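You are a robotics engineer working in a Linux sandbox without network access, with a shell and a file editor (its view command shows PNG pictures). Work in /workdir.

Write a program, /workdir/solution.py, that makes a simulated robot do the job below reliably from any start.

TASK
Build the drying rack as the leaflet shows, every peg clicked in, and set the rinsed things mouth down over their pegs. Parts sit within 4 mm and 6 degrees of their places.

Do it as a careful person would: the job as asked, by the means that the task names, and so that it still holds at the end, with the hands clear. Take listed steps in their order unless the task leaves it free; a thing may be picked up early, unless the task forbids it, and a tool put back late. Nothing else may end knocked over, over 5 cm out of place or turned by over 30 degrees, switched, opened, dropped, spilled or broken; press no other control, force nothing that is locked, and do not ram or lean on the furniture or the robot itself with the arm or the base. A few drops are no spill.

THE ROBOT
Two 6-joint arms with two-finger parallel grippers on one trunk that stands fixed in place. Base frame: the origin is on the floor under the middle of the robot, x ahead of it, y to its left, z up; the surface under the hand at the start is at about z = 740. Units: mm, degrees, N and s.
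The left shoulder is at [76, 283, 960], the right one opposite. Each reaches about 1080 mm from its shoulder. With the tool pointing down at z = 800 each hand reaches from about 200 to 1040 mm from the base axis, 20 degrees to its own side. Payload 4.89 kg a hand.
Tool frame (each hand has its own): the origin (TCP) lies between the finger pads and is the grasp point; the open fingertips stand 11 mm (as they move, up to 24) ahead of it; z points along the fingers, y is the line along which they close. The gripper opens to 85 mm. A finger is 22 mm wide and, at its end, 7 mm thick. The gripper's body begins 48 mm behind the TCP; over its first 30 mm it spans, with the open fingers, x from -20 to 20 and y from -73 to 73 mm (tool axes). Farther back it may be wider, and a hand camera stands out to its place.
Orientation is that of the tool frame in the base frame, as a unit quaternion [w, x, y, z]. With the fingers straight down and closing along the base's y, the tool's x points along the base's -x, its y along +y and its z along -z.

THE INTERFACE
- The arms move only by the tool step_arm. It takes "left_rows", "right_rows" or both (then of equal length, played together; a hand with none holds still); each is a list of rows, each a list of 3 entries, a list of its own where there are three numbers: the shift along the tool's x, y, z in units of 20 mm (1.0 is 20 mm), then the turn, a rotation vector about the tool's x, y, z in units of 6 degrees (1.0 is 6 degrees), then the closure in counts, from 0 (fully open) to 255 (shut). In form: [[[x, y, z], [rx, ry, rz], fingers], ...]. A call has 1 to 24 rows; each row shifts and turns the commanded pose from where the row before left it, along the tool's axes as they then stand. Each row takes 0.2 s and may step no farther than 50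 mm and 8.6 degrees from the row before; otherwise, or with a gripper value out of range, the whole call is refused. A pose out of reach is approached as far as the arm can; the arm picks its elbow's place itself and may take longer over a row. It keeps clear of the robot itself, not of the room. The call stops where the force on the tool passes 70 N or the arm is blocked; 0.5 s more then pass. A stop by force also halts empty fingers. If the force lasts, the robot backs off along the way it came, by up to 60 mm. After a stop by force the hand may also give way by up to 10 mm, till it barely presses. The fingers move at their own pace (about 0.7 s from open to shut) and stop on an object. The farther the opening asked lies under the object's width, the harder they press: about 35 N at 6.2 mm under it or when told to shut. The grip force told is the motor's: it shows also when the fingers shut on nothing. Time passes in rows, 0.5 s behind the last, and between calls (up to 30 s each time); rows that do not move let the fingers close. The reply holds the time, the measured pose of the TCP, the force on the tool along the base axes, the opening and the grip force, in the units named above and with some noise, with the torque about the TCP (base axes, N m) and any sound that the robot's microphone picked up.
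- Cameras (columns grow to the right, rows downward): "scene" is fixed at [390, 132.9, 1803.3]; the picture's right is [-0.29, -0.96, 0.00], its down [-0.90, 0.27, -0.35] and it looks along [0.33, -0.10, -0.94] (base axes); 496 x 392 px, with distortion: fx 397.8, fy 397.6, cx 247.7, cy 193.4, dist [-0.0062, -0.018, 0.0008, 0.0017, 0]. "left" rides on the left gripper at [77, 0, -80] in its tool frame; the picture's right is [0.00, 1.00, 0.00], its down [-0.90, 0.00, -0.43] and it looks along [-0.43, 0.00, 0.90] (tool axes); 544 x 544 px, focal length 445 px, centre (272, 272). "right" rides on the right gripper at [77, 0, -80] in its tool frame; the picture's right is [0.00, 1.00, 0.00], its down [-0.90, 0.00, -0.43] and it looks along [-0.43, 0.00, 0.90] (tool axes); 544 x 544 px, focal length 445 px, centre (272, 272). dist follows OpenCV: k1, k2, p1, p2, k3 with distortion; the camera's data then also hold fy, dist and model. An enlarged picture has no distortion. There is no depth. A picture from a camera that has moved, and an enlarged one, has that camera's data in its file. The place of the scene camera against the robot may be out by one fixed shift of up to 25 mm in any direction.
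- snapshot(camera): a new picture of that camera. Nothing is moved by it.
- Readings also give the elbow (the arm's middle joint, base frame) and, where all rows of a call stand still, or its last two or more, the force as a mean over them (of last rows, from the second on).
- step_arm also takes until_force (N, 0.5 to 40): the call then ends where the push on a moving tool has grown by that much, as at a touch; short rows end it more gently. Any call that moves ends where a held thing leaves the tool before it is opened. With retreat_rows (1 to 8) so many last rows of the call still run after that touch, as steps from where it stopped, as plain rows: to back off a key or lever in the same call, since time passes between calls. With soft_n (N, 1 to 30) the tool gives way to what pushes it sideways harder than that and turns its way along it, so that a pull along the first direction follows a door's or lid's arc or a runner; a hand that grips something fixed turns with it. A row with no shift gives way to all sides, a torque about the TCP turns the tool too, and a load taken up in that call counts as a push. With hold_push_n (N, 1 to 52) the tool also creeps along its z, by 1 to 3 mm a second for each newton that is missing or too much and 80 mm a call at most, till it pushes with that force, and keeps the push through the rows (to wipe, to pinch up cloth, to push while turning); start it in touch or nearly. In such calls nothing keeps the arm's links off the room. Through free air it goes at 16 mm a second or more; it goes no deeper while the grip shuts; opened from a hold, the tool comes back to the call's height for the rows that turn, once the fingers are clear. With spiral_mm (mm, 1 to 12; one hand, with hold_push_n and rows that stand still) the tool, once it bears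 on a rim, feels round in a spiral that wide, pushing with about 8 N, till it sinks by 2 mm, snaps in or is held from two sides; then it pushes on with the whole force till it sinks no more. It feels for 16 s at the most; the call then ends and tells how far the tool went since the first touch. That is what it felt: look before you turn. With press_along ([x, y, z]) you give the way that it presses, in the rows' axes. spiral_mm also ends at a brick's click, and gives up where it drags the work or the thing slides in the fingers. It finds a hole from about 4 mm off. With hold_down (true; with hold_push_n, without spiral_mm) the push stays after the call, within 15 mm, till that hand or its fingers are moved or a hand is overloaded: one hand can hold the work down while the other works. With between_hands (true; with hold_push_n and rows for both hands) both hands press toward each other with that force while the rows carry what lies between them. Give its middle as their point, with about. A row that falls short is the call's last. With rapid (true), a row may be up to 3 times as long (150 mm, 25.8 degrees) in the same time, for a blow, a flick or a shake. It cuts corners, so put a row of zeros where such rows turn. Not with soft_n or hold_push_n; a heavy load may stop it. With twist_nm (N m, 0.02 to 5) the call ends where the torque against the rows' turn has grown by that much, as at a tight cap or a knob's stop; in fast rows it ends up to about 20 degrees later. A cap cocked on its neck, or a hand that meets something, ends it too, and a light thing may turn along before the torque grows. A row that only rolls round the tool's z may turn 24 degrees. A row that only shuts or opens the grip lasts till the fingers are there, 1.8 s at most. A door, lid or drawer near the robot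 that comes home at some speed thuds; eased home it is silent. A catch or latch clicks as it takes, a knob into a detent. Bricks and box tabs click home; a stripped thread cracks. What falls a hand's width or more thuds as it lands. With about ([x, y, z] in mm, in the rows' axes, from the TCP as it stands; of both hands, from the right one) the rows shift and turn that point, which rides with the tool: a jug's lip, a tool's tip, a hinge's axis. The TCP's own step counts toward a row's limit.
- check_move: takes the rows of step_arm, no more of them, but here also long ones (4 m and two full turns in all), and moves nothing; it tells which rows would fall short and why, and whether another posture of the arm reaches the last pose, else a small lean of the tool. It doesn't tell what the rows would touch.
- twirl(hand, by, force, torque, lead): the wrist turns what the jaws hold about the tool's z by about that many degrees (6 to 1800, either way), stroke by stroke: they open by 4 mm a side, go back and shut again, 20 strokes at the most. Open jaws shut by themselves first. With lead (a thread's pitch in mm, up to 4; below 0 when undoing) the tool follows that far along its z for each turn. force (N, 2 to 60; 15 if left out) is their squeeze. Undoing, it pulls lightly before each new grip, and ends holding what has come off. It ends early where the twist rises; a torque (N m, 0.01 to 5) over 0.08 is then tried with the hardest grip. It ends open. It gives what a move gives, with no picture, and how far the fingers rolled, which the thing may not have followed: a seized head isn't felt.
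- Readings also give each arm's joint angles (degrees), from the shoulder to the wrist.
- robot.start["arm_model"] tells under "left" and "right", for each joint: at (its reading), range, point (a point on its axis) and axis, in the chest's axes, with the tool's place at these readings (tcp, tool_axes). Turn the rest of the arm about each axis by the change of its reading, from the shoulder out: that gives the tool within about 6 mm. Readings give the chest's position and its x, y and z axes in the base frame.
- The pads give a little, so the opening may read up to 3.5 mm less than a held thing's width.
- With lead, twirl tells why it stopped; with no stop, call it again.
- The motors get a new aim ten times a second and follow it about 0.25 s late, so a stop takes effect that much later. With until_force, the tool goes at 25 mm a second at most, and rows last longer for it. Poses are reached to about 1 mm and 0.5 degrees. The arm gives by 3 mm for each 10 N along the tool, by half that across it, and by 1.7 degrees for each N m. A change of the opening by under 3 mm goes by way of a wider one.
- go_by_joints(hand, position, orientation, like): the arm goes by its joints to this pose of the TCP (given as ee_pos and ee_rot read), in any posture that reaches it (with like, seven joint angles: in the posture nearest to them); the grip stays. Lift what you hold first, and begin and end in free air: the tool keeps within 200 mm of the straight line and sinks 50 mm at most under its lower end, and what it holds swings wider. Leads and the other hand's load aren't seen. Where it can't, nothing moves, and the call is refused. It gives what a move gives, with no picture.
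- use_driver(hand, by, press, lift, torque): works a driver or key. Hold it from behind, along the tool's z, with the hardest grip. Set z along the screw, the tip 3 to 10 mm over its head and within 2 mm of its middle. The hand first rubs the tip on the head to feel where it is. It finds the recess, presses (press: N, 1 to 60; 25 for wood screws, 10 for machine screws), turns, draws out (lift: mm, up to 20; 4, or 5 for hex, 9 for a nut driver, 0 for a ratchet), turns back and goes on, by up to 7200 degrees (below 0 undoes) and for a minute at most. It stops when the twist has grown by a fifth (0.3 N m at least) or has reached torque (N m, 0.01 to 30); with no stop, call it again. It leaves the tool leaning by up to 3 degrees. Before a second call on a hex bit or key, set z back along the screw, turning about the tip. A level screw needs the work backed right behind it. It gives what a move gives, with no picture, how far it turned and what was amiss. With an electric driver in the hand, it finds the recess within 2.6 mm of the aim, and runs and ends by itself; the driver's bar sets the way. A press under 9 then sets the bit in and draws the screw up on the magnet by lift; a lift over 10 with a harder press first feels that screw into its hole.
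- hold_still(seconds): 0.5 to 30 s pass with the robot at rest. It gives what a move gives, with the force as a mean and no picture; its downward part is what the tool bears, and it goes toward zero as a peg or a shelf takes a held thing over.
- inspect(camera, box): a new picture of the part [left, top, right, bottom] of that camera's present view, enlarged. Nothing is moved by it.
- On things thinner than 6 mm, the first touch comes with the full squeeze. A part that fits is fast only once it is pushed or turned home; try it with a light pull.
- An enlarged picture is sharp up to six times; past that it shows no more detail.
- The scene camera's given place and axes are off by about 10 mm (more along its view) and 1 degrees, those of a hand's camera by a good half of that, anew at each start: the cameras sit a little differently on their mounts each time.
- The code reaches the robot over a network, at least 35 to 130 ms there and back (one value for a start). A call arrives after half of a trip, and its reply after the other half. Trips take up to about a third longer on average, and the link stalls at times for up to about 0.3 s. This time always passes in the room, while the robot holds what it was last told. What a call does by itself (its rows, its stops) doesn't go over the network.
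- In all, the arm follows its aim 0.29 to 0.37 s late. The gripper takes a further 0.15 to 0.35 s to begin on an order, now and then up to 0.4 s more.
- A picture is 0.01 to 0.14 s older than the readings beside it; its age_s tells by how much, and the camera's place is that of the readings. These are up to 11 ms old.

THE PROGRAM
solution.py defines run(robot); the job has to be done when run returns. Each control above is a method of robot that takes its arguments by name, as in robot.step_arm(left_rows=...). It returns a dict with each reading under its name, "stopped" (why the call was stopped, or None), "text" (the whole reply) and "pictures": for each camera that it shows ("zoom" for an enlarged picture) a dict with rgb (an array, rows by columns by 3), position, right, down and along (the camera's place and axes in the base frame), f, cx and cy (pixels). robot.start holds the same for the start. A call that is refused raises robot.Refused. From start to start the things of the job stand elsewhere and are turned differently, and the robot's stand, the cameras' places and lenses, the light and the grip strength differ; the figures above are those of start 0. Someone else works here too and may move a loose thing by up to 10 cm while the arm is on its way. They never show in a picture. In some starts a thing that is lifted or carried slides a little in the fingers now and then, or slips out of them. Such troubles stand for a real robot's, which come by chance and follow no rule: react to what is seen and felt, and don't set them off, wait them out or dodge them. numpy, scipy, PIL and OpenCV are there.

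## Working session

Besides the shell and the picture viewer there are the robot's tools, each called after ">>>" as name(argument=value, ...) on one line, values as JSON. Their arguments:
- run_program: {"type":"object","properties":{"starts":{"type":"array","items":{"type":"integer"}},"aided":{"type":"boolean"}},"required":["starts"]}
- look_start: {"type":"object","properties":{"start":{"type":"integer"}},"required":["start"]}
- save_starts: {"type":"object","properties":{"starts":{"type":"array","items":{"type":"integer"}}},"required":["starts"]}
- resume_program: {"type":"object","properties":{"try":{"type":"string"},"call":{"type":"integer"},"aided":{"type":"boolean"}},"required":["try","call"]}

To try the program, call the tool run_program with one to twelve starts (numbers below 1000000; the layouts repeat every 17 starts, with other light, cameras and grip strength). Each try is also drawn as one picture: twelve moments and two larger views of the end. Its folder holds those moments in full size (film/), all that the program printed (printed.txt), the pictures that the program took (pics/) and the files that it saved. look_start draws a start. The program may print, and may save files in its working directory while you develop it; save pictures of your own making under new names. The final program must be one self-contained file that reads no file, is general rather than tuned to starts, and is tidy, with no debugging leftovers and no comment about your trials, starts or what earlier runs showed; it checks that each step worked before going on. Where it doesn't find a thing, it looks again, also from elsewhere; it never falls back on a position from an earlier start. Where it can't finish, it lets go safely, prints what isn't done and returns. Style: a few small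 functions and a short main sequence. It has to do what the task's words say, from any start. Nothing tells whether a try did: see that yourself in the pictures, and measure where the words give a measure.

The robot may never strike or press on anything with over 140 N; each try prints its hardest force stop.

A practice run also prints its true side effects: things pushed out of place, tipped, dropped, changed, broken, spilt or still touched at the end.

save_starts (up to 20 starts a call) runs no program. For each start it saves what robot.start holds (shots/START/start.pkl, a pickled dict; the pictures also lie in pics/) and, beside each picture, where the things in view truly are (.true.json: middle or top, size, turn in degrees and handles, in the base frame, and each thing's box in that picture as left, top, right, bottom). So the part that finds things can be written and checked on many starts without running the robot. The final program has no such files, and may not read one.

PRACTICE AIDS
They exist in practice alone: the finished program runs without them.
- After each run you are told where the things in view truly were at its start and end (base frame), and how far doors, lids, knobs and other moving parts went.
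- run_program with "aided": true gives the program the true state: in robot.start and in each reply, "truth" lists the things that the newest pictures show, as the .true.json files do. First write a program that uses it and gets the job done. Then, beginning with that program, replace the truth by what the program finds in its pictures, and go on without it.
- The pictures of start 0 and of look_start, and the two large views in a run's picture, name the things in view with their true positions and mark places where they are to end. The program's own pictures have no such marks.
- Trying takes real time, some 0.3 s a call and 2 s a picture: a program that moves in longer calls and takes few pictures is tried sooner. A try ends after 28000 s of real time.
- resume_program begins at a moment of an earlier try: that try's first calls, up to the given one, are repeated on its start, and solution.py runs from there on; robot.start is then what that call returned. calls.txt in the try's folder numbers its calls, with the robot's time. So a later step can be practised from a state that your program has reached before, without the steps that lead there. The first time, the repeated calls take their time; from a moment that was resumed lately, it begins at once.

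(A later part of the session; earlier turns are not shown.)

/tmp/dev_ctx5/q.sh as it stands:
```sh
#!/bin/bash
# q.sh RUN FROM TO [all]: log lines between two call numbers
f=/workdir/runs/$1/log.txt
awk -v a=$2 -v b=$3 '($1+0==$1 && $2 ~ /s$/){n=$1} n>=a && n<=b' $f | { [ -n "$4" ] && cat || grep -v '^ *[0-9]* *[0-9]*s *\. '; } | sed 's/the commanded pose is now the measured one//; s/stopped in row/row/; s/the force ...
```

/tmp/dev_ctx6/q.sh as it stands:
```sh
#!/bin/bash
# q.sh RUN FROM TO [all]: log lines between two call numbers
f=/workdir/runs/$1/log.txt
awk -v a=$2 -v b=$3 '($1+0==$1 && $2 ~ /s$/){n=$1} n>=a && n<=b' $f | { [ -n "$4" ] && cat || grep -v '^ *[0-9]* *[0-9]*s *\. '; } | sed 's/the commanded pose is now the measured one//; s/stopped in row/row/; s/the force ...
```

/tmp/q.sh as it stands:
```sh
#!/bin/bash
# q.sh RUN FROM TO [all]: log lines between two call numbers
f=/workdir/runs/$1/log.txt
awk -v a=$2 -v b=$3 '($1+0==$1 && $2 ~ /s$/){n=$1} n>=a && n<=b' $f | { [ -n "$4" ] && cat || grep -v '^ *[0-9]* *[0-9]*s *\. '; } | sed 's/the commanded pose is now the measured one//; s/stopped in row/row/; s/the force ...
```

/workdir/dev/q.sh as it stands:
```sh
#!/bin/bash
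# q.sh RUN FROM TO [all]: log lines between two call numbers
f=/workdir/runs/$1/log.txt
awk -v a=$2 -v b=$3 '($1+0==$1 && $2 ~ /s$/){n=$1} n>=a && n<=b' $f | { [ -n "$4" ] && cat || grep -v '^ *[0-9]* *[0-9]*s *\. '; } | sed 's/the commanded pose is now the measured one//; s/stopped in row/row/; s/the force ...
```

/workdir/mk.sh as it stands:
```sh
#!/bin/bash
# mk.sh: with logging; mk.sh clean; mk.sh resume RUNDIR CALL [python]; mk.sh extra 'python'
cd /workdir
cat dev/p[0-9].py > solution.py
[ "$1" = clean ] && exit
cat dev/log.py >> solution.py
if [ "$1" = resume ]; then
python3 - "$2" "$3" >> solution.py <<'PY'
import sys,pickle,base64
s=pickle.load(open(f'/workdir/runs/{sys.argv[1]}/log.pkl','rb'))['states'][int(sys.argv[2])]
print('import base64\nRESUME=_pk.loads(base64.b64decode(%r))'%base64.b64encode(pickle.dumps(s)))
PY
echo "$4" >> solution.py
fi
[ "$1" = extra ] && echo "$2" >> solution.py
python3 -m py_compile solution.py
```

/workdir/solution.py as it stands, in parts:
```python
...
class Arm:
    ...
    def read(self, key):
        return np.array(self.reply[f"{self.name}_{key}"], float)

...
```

```bash
cd /workdir; W=210 dev/q.sh 028_start54 262 290 | tail -42; echo ------; W=210 dev/q.sh 028_start64 812 862 all | grep -v "rated\|follow_deck $"
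```

```text
 264   428s      rated 0.99 tall peg [761.3 -79.3 749.7] tilt 96 err [ 1.3 -0.3  0.7] ttilt 96
 264   428s      rated 0.69 short peg [728.4 229.  774.3] tilt 0 err [0.4 0.  0.3] ttilt 0
 264   428s      rated 0.54 short peg [771.7 325.5 759.6] tilt 0 err [ 43.7  96.5 -14.4] ttilt 0
 264   428s      rated 0.49 short peg [738.7 158.6 763.3] tilt 56 err [-0.3  0.6  1.3] ttilt 57
 264   428s      rated 0.78 funnel [ 428.9 -324.6  765.9] tilt 0 err [ 1.9  0.4 -2.1] ttilt 0
 264   428s      rated 0.96 pot [ 648.  -525.2  759.3] tilt 180 err [ 1.  -0.2  1.3] ttilt 0
 264   428s      rated 0.62 bottle [ 489.4 -215.1  780.3] tilt 180 err [ 1.4 -0.1  0.3] ttilt 0
 264   428s      rated 0.59 bottle [ 354.9 -288.2  779.6] tilt 180 err [ 0.9 -0.2 -0.4] ttilt 0
 264   428s      rated 0.56 bottle [ 737.7 -529.8  780.7] tilt 180 err [0.7 0.2 0.7] ttilt 0
 264   428s      rated 0.42 bottle [ 862.1 -391.6  780.3] tilt 180 err [1.1 0.4 0.3] ttilt 0
 264   428s      rated 0.79 cup [ 650.4 -272.7  765.9] tilt 178 no truth
 264   428s   = deck [616.6 -88.1 760. ] yaw -89.8 tilt 0.0 | true [616.0, -88.0, 763.0] -90.0 0
        tall peg [761.3 -79.3 749.7] tilt 96
        short peg [728.4 229.  774.3] tilt 0
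        short peg [771.7 325.5 759.6] tilt 0
        short peg [738.7 158.6 763.3] tilt 56
        funnel [ 428.9 -324.6  765.9] tilt 0
        pot [ 648.  -525.2  759.3] tilt 180
        bottle [ 489.4 -215.1  780.3] tilt 180
        bottle [ 354.9 -288.2  779.6] tilt 180
        bottle [ 737.7 -529.8  780.7] tilt 180
        bottle [ 862.1 -391.6  780.3] tilt 180
        cup [ 650.4 -272.7  765.9] tilt 178
        fix [634.6 220.5 740. ] -100
        fix [ 636.9 -362.9  740. ] 102
        fix [ 791.8 -113.1  740. ] -80 cpu 39.1
 264   428s  examine tall peg [761.3 -79.3 749.7]
 269   472s      rated 1.08 tall peg [761.3 -79.5 748.6] tilt 96 err [ 1.3 -0.5 -0.4] ttilt 96
 269   472s   = tall peg [761.3 -79.5 748.6] tilt 96 err [ 1.3 -0.5 -0.4] ttilt 96 rated 1.08 cpu 1.1
 269   472s  plan 
 269   472s   = left w-17 at [759.4 -74.2 768.6] tilt 12 gap 17.5 cost 4 -> right w18 at [ 660.9 -178.   815.2] tilt 0 gap 30.5 cost 0 cpu 4.5
 269   472s  pick 
 272   486s      rated 1.10 tall peg [760.7 -79.6 748.7] tilt 96 err [ 0.7 -0.6 -0.3] ttilt 96
 272   486s   take tall peg [761.1 -79.6 748.7] tilt 96 err [ 1.1 -0.6 -0.3] ttilt 96
 278   495s    = left held [-6.9  0.  19.9] ax [-57.3   0.   -0. ] tall peg [760.  -80.3 748.7] tilt 96 err [ 0.  -0.3 -0.3] ttilt 96 gap 12.4 cpu 0.0
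 279   497s  hand_over 
 282   509s   check_hold 
 284   509s       rated 0.46 tall peg [461.1 121.  901.5] tilt 45 err [ 0.1 -0.   0.5] ttilt 45
 284   509s    = left held [-6.2 -0.2 18.9] ax [-57.3   0.5  -0.5] tall peg [461.1 121.  901.5] tilt 45 err [ 0.1 -0.   0.5] ttilt 45 gap 12.4 cpu 0.2
 284   509s   take tall peg [461.1 121.  901.5] tilt 45 err [ 0.1 -0.   0.5] ttilt 45
 290   518s    = right held [ 0.8 -0.  32.3] ax [  0.    0.  -57.3] tall peg [460.9 121.  901.6] tilt 45 err [0.9 0.  0.6] ttilt 45 gap 12.3 cpu 0.0
 290   518s   let_go 
------
 812  1438s     . left 1 {'until_force': 4} [577.8 -66.4 827.5] F [-0.2 -0.1  0. ] gap 32.2
 813  1439s     . left 1 {'until_force': 4} [576.4 -66.8 827.5] F [ 0.6  1.1 -0.2] gap 32.2
 813  1439s   lower_onto_peg seat [576.4 -66.7 800.2]
 814  1440s      . left 1 {'until_force': 3} [575.8 -65.5 818. ] F [-0.2  0.1 -0.4] gap 32.2
 815  1441s      . left 1 {'until_force': 3} [576.8 -66.1 810.1] F [1.2 0.1 0.2] gap 32.2
 816  1442s      . left 1 {'until_force': 3} [576.3 -66.9 800.5] F [ 0.7  0.3 -0.8] gap 32.2
 817  1443s      > left {'until_force': 3} [576.3 -66.9 799.6] F [ 0.1 -0.1 -0.7] gap 32.2 | row 1 (left hand): touch; the commanded pose now lies on the row's line, as far along as the tool got
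 817  1443s   let_go 
 818  1445s      . left 1 {} [576.3 -66.9 799.6] F [ 0.   0.1 -1. ] gap 49.5
 819  1446s      . left 2 {} [576.3 -66.9 810.9] F [ 0.1  0.  -0.5] gap 49.5
 820  1447s      . left 3 {} [575.6 -65.3 879.8] F [-0.7  0.8  0.2] gap 49.5
 820  1447s  verify 
 821  1450s     . left 7 {} [527.9 -85.2 903.4] F [0.6 0.  0.2] gap 85.2
 823  1454s     . left 17 {} [612.  -28.9 901.6] F [-0.5 -0.2  0.1] gap 85.2
 825  1454s    = deck [615.6  14.4 760. ] yaw -90.0 tilt 0.0 | true [616.0, 14.0, 763.0] -90.0 0 cpu 0.1
 825  1454s      misfit 0.11 [-0.2 -0.3  0.3] 0.0
 825  1454s   = pot [575.7 -65.7 778. ] tilt 0 err [0.7 0.3 0. ] ttilt 180 cpu 0.7
 825  1454s persist install ('bottle', 0)
 825  1454s  verify 
 826  1457s     . left 10 {} [656.7 225.  946.3] F [ 0.2  1.  -0.3] gap 85.2
 828  1463s     . left 24 {} [538.1  98.2 950.2] F [0.  0.1 0.5] gap 85.2
 830  1463s    = deck [616.5  14.3 760. ] yaw -90.0 tilt 0.0 | true [616.0, 14.0, 763.0] -90.0 0 cpu 0.1
 830  1463s      misfit 0.23 [-0.5  0.8  0.1] 0.0
 830  1463s   = bottle [660.5 104.3 803.8] tilt 0 err [ 0.5 -0.7 -0.2] ttilt 180 cpu 0.8
 830  1463s persist install ('bottle', 1)
 830  1463s  verify 
 831  1467s     . left 11 {} [557.  -15.3 946.9] F [ 0.  -0.1 -0.3] gap 85.2
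 833  1472s     . left 23 {} [603.3 152.  947.7] F [ 1.   0.3 -0.4] gap 85.2
 835  1472s    = deck [616.3  13.7 760. ] yaw -90.1 tilt 0.0 | true [616.0, 14.0, 763.0] -90.0 0 cpu 0.1
 835  1472s      misfit 0.63 [-1.3  2.1  0.5] 0.0
 835  1472s   true_up 
 836  1476s      . left 10 {} [659.1  48.7 971.3] F [-0.3 -0.8  0.2] gap 85.2
 837  1476s     = deck [616.3  13.4 760. ] yaw -90.0 tilt 0.0 | true [616.0, 14.0, 763.0] -90.0 0 cpu 0.1
 837  1476s    pick 
 838  1478s       . left 4 {} [657.5  45.1 926.9] F [-0.2  0.5  0.1] gap 51.1
 839  1478s     take bottle [659.   45.7 804.2] tilt 0 err [-0.   0.7  0.2] ttilt 179
 840  1483s        . left 2 {'until_force': 8} [659.6  45.4 854.6] F [-0.3 -0.1  1.2] gap 51.1
 841  1484s        . left 1 {'until_force': 5} [658.7  45.8 846.3] F [-0.2  0.4  0.2] gap 51.1
 842  1485s        . left 1 {} [658.8  45.7 846.7] F [ 0.5  0.5 -0.1] gap 33.5
 842  1485s      = left held [-0.3  0.  42.1] ax [  0.    0.  -57.3] bottle [659.   45.5 804.6] tilt 0 err [-0.   0.5  0.6] ttilt 179 gap 33.5 cpu 0.0
 843  1486s      . left 1 {'until_force': 6} [660.8  43.3 848.7] F [-0.1  1.4 -0.2] gap 33.5
 844  1487s      . left 1 {'until_force': 6} [660.7  43.6 847.9] F [-0.4  1.1  0. ] gap 33.5
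 845  1488s      . left 1 {'until_force': 6} [660.4  42.9 847.8] F [0.1 1.8 0.4] gap 33.5
 846  1489s      . left 1 {'until_force': 6} [660.7  44.1 848.9] F [-0.1  0.8 -0.2] gap 33.5
 846  1489s    lower_onto_peg seat [660.2  43.7 845.8]
 847  1490s       > left {'until_force': 3} [660.7  43.4 846.4] F [0.6 0.  1.5] gap 33.5 | row 1 (left hand): touch; the commanded pose now lies on the row's line, as far along as the tool got
 847  1490s    let_go 
 848  1492s       . left 1 {} [660.7  43.4 846.4] F [-0.5  0.1 -1. ] gap 51.6
 849  1493s       . left 3 {} [660.3  42.8 858.8] F [ 0.7 -0.5  1.2] gap 51.6
 850  1494s       . left 3 {} [657.8  42.5 927.8] F [-0.5 -0.9  0.7] gap 51.6
 851  1498s     . left 10 {} [610.  152.4 945.8] F [0.8 0.2 0. ] gap 85.1
 853  1503s     . left 23 {} [553.9 -15.2 949.2] F [-0.6 -0.9  0.2] gap 85.1
 855  1503s    = deck [616.6  13.3 760. ] yaw -90.3 tilt 0.0 | true [616.0, 13.0, 763.0] -90.0 0 cpu 0.1
 855  1503s      misfit 0.04 [0.1 0.1 0.1] 0.0
 855  1503s   = bottle [660.8  43.1 803.8] tilt 0 err [-0.2  1.1 -0.2] ttilt 179 cpu 2.7
 855  1503s persist install ('bottle', 2)
 855  1503s  verify 
 856  1506s     . left 4 {} [551.1 -67.3 949. ] F [ 0.7  1.  -0.1] gap 85.1
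 858  1512s     . left 23 {} [614.2  93.3 946.4] F [-0.3 -0.2  0.9] gap 85.1
 860  1512s    = deck [616.5  12.8 760. ] yaw -90.3 tilt 0.0 | true [616.0, 13.0, 763.0] -90.0 0 cpu 0.1
 860  1512s      misfit 0.09 [-0.3 -0.1 -0.1] 0.0
 860  1512s   = bottle [660.3 -17.4 803.8] tilt 0 err [ 0.3  0.6 -0.2] ttilt 180 cpu 1.0
 860  1512s persist install ('bottle', 3)
 860  1512s  verify 
 861  1514s     . left 4 {} [621.2  37.7 947.3] F [-0.3 -0.6 -0.5] gap 85.1
```

```bash
cd /workdir; cat > dev/snaps.py <<'E'
"for each peg press in logged runs: the pushes made and whether the snap was heard"
import sys,glob,re,collections
C=collections.Counter()
for pat in sys.argv[1:]:
  for f in sorted(glob.glob(f'/workdir/runs/{pat}*/log.txt')):
    lines=open(f).read().split('\n')
    for i,l in enumerate(lines):
        if re.search(r'\bpress_peg seat',l):
            seat=float(re.findall(r'[-\d.]+',l.split('seat')[1])[2]); seq=[]
            for m in lines[i+1:i+6]:
                if 'hold_push_n' not in m: break
                z=float(re.findall(r'[-\d.]+',m.split('}')[1])[2])
                seq.append((re.search(r"hold_push_n': (\d+)",m)[1]+('s' if 'spiral' in m.split('}')[0] else ''),'snap' in m,round(z-seat,1)))
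            key=tuple((a,b) for a,b,_ in seq); C[key]+=1
            if key!=(('16',True),): print(f.split('/')[-2],l.split()[0],seq)
print(C)
E
python3 dev/snaps.py 024 026 027 028; for m in black autopep8 yapf flake8 pyflakes pycodestyle pylint ruff; do python3 -c "import $m" 2>/dev/null && echo have $m; done; ./mk.sh clean; awk '{ if (length($0)>120) n++ ; if (length($0)>130) m++} END {print n, m, NR}' solution.py; ./mk.sh
```

```text
027_start52 141 [('16', False, 0.4), ('22s', False, -1.4), ('32', False, -20.6)]
027_start53 339 [('16', False, 0.0), ('22s', False, -1.0), ('32', False, -3.8)]
027_start53 356 [('16', False, 0.2), ('22s', False, -0.9), ('32', False, -3.2)]
027_start58 179 [('16', False, 0.5), ('22s', False, -2.0), ('32', False, -22.5)]
027_start63 454 [('16', False, 0.3), ('22s', False, -0.4), ('32', False, -0.9)]
027_start63 475 [('16', False, 0.3), ('22s', False, -0.7), ('32', False, -1.7)]
Counter({(('16', True),): 203, (('16', False), ('22s', False), ('32', False)): 6})
47 14 1396
```

```bash
cd /workdir; W=260 dev/q.sh 027_start52 134 150 all | cut -c1-260; echo; W=260 dev/q.sh 027_start53 333 345 all; echo;  W=260 dev/q.sh 027_start63 448 460 all
```

```text
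 134   244s        . left 1 {'until_force': 5} [660.9   0.2 816.1] F [ 0.3 -0.2 -0.4] gap 30.7
 135   245s        . left 1 {'until_force': 5} [658.8  -0.6 815.8] F [-0.3  0.3  0.1] gap 30.7
 136   246s        . left 1 {'until_force': 5} [660.6   0.4 816.9] F [ 0.1 -0.3  0.2] gap 30.7
 137   246s        . left 1 {'until_force': 5} [660.6  -0.7 816.4] F [ 0.1  0.  -0.3] gap 30.7
 138   248s        . left 1 {} [660.6  -0.5 816.5] F [0.4 0.3 0.2] gap 12.7
 138   248s      = left held [ 0.3  0.  32.3] ax [  0.    0.  -57.3] tall peg [660.    0.1 784.2] tilt 1 err [-0.   0.1  1.2] ttilt 2 gap 12.7 cpu 0.0
 139   249s      . left 1 {'until_force': 6} [659.9   0.4 816.2] F [0.3 0.  1.8] gap 12.6
 140   250s      . left 1 {'until_force': 6} [659.9   0.4 816.2] F [-0.4 -0.1  2.9] gap 12.6
 141   251s      . left 1 {'until_force': 6} [660.4   0.7 816.2] F [-0.5 -0.5  0.8] gap 12.6
 141   251s    press_peg seat [660.3   0.6 815.3]
 142   254s       > left {'hold_push_n': 16} [661.5   1.2 815.7] F [-3.1 -0.4 15.8] gap 12.6 | 
 143   270s       > left {'hold_push_n': 22, 'spiral_mm': 3} [663.7   1.7 813.9] F [-6.  -4.   9.6] gap 12.6 | the left tool went since the first touch: [2.1, 0.6, -1.9]
 144   273s       > left {'hold_push_n': 32} [666.1   1.4 794.7] F [-1.9 -3.5 19.6] gap 12.6 | 
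 144   273s    let_go 
 145   275s       . left 1 {} [666.1   1.4 794.9] F [-0.7  0.  -0.2] gap 31.3
 146   277s       . left 2 {} [664.7   3.3 797.1] F [ 0.5 -0.1 -0.4] gap 31.3
 147   278s       . left 3 {} [663.5   3.8 866.8] F [0.2 0.1 0.5] gap 31.3
 148   281s     . left 8 {} [574.3  61.8 936.1] F [-0.5  0.3 -0.6] gap 84.6
 150   286s     . left 21 {} [720.7  88.  936.9] F [ 1.5 -0.2  0.6] gap 84.6

 333   626s       . right 3 {} [ 677.9 -167.4  871.2] F [-0.1 -0.1 -0.5] gap 30.6
 334   626s        rated 0.44 short peg [ 678.2 -167.   768.4] tilt 0 err [0.2 0.  0.4] ttilt 0
 334   626s     take short peg [ 678.2 -167.   768.4] tilt 0 err [0.2 0.  0.4] ttilt 0
 335   630s        . right 2 {'until_force': 8} [ 678.2 -166.4  799.2] F [-0.6  0.5 -0.1] gap 30.6
 336   631s        . right 1 {'until_force': 5} [ 678.2 -167.4  791.2] F [ 0.2 -0.4  0.1] gap 30.6
 337   632s        . right 1 {} [ 678.1 -167.3  791.2] F [-0.9  1.2  0.4] gap 12.3
 337   632s      = right held [ 0.   0.  22.8] ax [  0.    0.  -57.3] short peg [ 678.2 -167.2  768.4] tilt 0 err [ 0.2 -0.2  0.4] ttilt 1 gap 12.3 cpu 0.0
 338   633s      . right 1 {'until_force': 6} [ 678.3 -167.1  791.3] F [1.3 0.  0. ] gap 12.3
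 339   634s      . right 1 {'until_force': 6} [ 677.5 -167.4  791.2] F [ 0.5 -0.2 -0.2] gap 12.3
 339   634s    press_peg seat [ 677.7 -167.5  790.8]
 340   637s       > right {'hold_push_n': 16} [ 677.8 -167.2  790.8] F [-1.3 -0.7 15. ] gap 12.3 | 
 341   654s       > right {'hold_push_n': 22, 'spiral_mm': 3} [ 672.4 -166.   789.8] F [ 3.4 -7.5  7.8] gap 12.3 | the right tool went since the first touch: [-5.4, 1.3, -1.1]
 342   657s       > right {'hold_push_n': 32} [ 672.9 -165.1  787. ] F [-2.5 -7.5 32.3] gap 12.3 | 
 342   657s    let_go 
 343   659s       . right 1 {} [ 672.9 -165.1  787.3] F [ 0.1 -0.3  0. ] gap 30.3
 344   660s       . right 2 {} [ 669.7 -162.8  784.2] F [-1.2 -0.2  0.1] gap 30.3
 345   662s       . right 3 {} [ 670.8 -162.7  853.6] F [ 0.4 -1.   0.3] gap 30.3

 448   807s        . right 2 {'until_force': 8} [711.8 -93.  824.1] F [-0.7 -0.4 -0.8] gap 30.5
 449   808s        . right 1 {'until_force': 5} [711.4 -93.5 815.3] F [-0.4 -0.8 -0.3] gap 30.5
 450   809s        . right 1 {'until_force': 5} [710.5 -92.9 815.2] F [0.3 1.  1.6] gap 30.5
 451   810s        . right 1 {'until_force': 5} [711.5 -93.5 816.1] F [-0.4 -0.4 -0.7] gap 30.5
 452   811s        . right 1 {'until_force': 5} [710.  -93.9 816.1] F [ 0.2 -1.4  0.6] gap 30.5
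 453   812s        . right 1 {} [710.1 -93.9 816.2] F [ 0.4 -0.2  0. ] gap 12.7
 453   812s      = right held [-0.6  0.  32.6] ax [  0.    0.  -57.3] tall peg [710.4 -94.3 783.6] tilt 1 err [1.4 0.7 0.6] ttilt 2 gap 12.7 cpu 0.0
 454   814s      . right 1 {'until_force': 6} [709.2 -94.6 816.3] F [-0.3 -1.6 -0.8] gap 12.7
 454   814s    press_peg seat [709.3 -94.7 815.6]
 455   816s       > right {'hold_push_n': 16} [709.6 -94.4 815.9] F [-2.5 -3.3 15.7] gap 12.7 | 
 456   833s       > right {'hold_push_n': 22, 'spiral_mm': 3} [710.5 -93.5 815.2] F [-5.1 -3.   9.4] gap 12.7 | the right tool went since the first touch: [1.0, 0.9, -0.7]
 457   836s       > right {'hold_push_n': 32} [712.3 -92.7 814.7] F [-6.7 -5.5 32.3] gap 12.7 | 
 457   836s    let_go 
 458   838s       . right 1 {} [712.2 -92.7 815.2] F [-0.6  0.4 -0.2] gap 31.4
 459   840s       . right 2 {} [711.9 -92.8 811.1] F [-0.1 -0.9 -0.4] gap 31.4
 460   841s       . right 3 {} [712.6 -93.1 879.4] F [ 0.2  0.1 -0.3] gap 31.4
```

```bash
cd /workdir; grep -h -A1 "press_peg seat" runs/028_start5[457]/log.txt | cut -c1-300 | head -40
```

```text
 128   217s   press_peg seat [659.3   2.1 814.9]
 129   220s      > left {'hold_push_n': 16} [660.    1.5 815.1] F [-1.3 -0.2 15.3] gap 12.4 | heard: snap
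--
 160   273s   press_peg seat [660.  -58.4 816.2]
 161   276s      > left {'hold_push_n': 16} [660.5 -59.1 816.3] F [-2.5  0.7 15.3] gap 12.5 | heard: snap
--
 188   320s   press_peg seat [ 659.7 -118.   819.6]
 189   323s      > left {'hold_push_n': 16} [ 660.6 -118.2  819.1] F [-2.3 -1.1 13.7] gap 12.4 | heard: snap
--
 303   538s   press_peg seat [ 663.1 -178.3  813.6]
 304   541s      > right {'hold_push_n': 16} [ 663.5 -177.7  815.2] F [-1.8 -1.9 15.3] gap 12.3 | heard: snap
--
 333   593s   press_peg seat [575.9  -8.6 792.2]
 334   596s      > left {'hold_push_n': 16} [576.4  -8.9 790.2] F [-2.4  2.3 14.9] gap 12.2 | heard: snap
--
 361   637s   press_peg seat [576.4 -88.3 791.7]
 362   640s      > left {'hold_push_n': 16} [577.1 -89.3 789.2] F [-0.1  2.5 13.7] gap 12.4 | heard: snap
--
 426   757s   press_peg seat [ 577.7 -168.7  791.3]
 427   759s      > right {'hold_push_n': 16} [ 578.2 -168.8  790.3] F [-0.1 -0.8 13.4] gap 12.4 | heard: snap
--
 127   223s   press_peg seat [390.2 -86.  814.3]
 128   226s      > left {'hold_push_n': 16} [390.9 -85.9 815.6] F [-3.3  3.6 17.2] gap 12.5 | heard: snap
--
 157   275s   press_peg seat [450.6 -87.2 814.5]
 158   278s      > left {'hold_push_n': 16} [450.7 -88.3 815.5] F [-1.7  2.8 15.9] gap 12.4 | heard: snap
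--
 189   330s   press_peg seat [510.3 -88.8 814.3]
 190   332s      > left {'hold_push_n': 16} [509.9 -89.3 815.7] F [-2.6  0.6 16.8] gap 12.4 | heard: snap
--
 219   383s   press_peg seat [570.6 -91.6 815.1]
 220   386s      > left {'hold_push_n': 16} [570.4 -91.9 816.2] F [-3.   2.1 14.6] gap 12.4 | heard: snap
--
 250   433s   press_peg seat [ 397.4 -170.   791.7]
 251   436s      > left {'hold_push_n': 16} [ 397.5 -170.5  792.3] F [-3.3  3.4 17.9] gap 12.2 | heard: snap
--
 280   485s   press_peg seat [ 477.7 -173.1  790.5]
 281   488s      > right {'hold_push_n': 16} [ 477.7 -173.4  790.9] F [-3.2 -0.7 15.2] gap 12.5 | heard: snap
--
 309   536s   press_peg seat [ 558.9 -176.1  791.4]
```

```bash
cd /workdir; for p in 1 2 3 4; do awk -v p=$p 'length($0)>120 {print "p" p ":" NR ": " $0}' dev/p$p.py; done; cat dev/sub.py; grep -h -B12 "left the tool" runs/02[4-8]*/log.txt | grep "held \[" | sed 's/.*\] ax \[[^]]*\] //' | cut -c1-12 | sort | uniq -c
```

```text
p1:128:         """Heading, pitch, swing and roll of the wrist; the room to the nearest joint limit; the places of the wrist's joints."""
p1:152:             poses += [(start[0] + (end[0] - start[0]) * t, orientation(a + (b - a) * t)) for t in np.arange(1, n + 1) / n]
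p1:159:             steps = [chain(inverse(a), b) for a, b in zip([poses[i - 1] if i else self.pose] + poses[i:], poses[i:i + 24])]
p1:160:             rows = [[(shift / 20).tolist(), (Rotation.from_matrix(rotation).as_rotvec(degrees=True) / 6).tolist(), counts(self.gap)]
p1:204:         return View(self.robot.inspect(camera=self.name, box=[u - half, v - half, u + half, v + half])["pictures"]["zoom"], self)
p1:277: HOLES = np.array([(-90, 44, 0), (-30, 44, 0), (30, 44, 0), (90, 44, 0), (-80, -40, 0), (0, -40, 0), (80, -40, 0)], float)
p1:332:     """Corrects the place and the colours of the arm's camera from several pictures of the deck. Returns the deck's pose."""
p1:340:         parts = [(view.pixels(place(deck, slots), nudged(view.stated, x[:6])) - pixels).ravel() for view, slots, pixels in matches]
p2:58:     Its own z runs from its middle to its head. rests are the tilts at which it stays put, the likeliest first, and leans
p2:59:     those at which it may be propped up. plain is its usual score in a close picture, colour its hue and least saturation
p2:60:     (None for clear things), and rings are further lines round it; those of a hollow thing show through it. The fingers are
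p2:69:         line = np.vstack([stroke(a, b, 1.2)[:, :2] for a, b in pairwise([self.profile[0] * [1, 0], *self.profile, self.profile[-1] * [1, 0]])])
p2:117: BOTTLE = Kind("bottle", [(0, 9.2), (15, 9.2), (15, 11), (17.3, 11), (19, 10), (26, 17), (78.5, 17), (79.5, 15.5)], (180, 0, 90), 180,
p2:136:     return np.clip((14 - off) / 4, 0, 1) * np.clip(saturation / colour[1] * 1.6 - 0.6, 0, 1) * np.clip(value / 12 - 1, 0, 1)
p2:149:     """For each pixel, in bytes: the strength and doubled direction of the edge near it, then the slope of the colour's patch."""
p2:164:     """For each of many poses, the length of the shape's outline that lies on edges in the picture, less some of the rest."""
p2:167:     x, y, depth = (axes @ outline[:, :3] + np.float32((positions - view.pose[0]) @ view.pose[1])[..., None]).transpose(1, 0, 2)
p2:173:     found = unpacked(cv2.remap(edge_field(view, shape.colour, shrink), x * f + cx, y * f + cy, cv2.INTER_LINEAR, borderValue=[128] * 4))
p2:190:         mean, scatter = mean + best.mean(axis=0), np.linalg.cholesky(0.6 * best.T @ best / 40 + 0.4 * scatter.T @ scatter).T
p2:237:     return sorted((view for view in views if view.shows(point)), key=lambda view: angle(point - view.pose[0], view.pose[1][:, 2]))[:most]
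p2:252:     """The pot's outline is much the same from both ends, but its mouth shows dark inside the rim. Turns it over if need be."""
p2:275:     """The best matches for a kind of thing that rests at one of these tilts near one of an area's points on the ground."""
p2:286:         if len(near) < 3 and len(chosen) < 3 * count + 3 and all(angle(rotation[:, 2], other[1][:, 2]) > 50 for other in near):
p2:293:     """What may be things of this kind in pictures from high up. Glass is sought in other ways than upright only if need be."""
p2:313:     fit = max(fits, key=lambda fit: sum(explained(shape, view, fit[0][None], fit[1][None], 1)[0].clip(0) for view in views))
p2:320:     return area[sum(view.sample(np.sign(0.55 * np.percentile(view.gray, 90) - cv2.blur(view.gray, (91, 91))), spots) for view in views) > 0]
p3:29:     """The heights, in tenths of a mm, of all that stands on the table, with each thing widened by a series of margins."""
p3:73:     """Grips across the axis. The tool slants away from the head; its tips go `bite` past the axis at `height` over the foot."""
p3:95:             yield Grip((kind.length / 2 * Z - rotation @ head, rotation), kind.length, 34 - 5 * inside + (abs(dip) + abs(skew)) / 4)
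p3:110:            BOTTLE: [*across(BOTTLE, 33.5, (180, 165, -165), [30], [11]), *across(BOTTLE, 33.5, SIDEWAYS, [38], (12, 6))]}
p3:148:     worth = 0.4 * min(margin, 25) - 0.25 * tilt - 0.02 * abs(wrist[3]) - 0.01 * max(0, -arm.side * pose[0][1]) - grip.cost
p3:156:     return best(stance_at(arm, ground, chain(rolled(pose, roll), grip.pose), grip) for grip in grips for roll in range(0, 360, step))
p3:182:     for x, y, z, bearing, tilt in product((460, 560, 660), (-120, 0, 120), (900, 1000), range(-60, 61, 20), (45, 65, 85)):
p3:194:         if all(ground.room_for(arm, [shifted(backed(grasp, back), -25 * Z) for back in (0, HOVER)], hand(0, OPEN)) == Ground.CLEAR
p3:207:         if place(pose, hand(0, OPEN))[:, 2].min() > TABLE + 108 and ground.room_for(arm, [shifted(pose, -10 * Z)], hand(0, OPEN)) == Ground.CLEAR:
p3:212:     pair = min(combinations(options, 2), key=lambda pair: pair[0][0] + pair[1][0] - min(angle(pair[0][1], pair[1][1]), 45))
p3:217:     """Ways up, across and down to above the goal: straight, drawn in toward the robot, or by way of the arm's own side."""
p3:219:         up, down = (shifted(pose, max(0, TABLE + level - place(pose, shape)[:, 2].min()) * Z) for pose in (arm.pose, goal))
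p3:230:         if most < Ground.CLEAR and (room := ground.room_for(arm, [shifted(pose, -10 * Z) for pose in arm.path(way, 20)], shape)) > most:
p4:119:     """Looks the whole table over and notes where everything is. What does not show is sought again from other places."""
p4:145:         if found.rated(views) > 0.55 and all(np.linalg.norm(found.pose[0] - other.pose[0]) > 10 for other in others if other.kind is kind):
p4:188:     """Takes the deck by its fin and lowers it at the goal; a little to one side or another if it stands on the tray's rim."""
p4:190:                key=lambda grip: min(arm.posture(chain(pose, grip))[1] - 0.01 * abs(arm.posture(chain(pose, grip))[0][3]) for pose in (deck, goal)))
p4:275:     """Sees that the thing is still in the hand, and measures where it has slid to. One picture tells only how far it has sunk."""
p4:279:     fits = [Thing(kind, refine(kind, views, shifted(pose, -slide * Z), np.array(spread), (0.45, 0.25))) for slide in (0, 3, 6)]
p4:280:     seen = max(fits, key=lambda fit: fit.rated(views) * (50 - np.linalg.norm(fit.pose[0] - pose[0]) - angle(fit.axis, pose[1][:, 2]) / 2))
p4:394:     return max(things, key=lambda thing: abs(thing.axis[2]) + 2 * (gap_xy(thing.pose[0], goal[0]) < 20) - thing.pose[0][0] / 1e4)
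def sub(p,a,b):
    p='/workdir/dev/'+p+'.py'
    s=open(p).read(); assert s.count(a)==1,(p,a,s.count(a)); open(p,'w').write(s.replace(a,b))
      1 bottle [ 457
      1 bottle [ 458
      1 bottle [ 644
      1 cup [ 397.2 
      1 funnel [ 695
      1 short peg [6
      1 short peg [7
      3 short peg [8
      1 short peg [9
      1 tall peg [81
      1 tall peg [83
      1 tall peg [87
```

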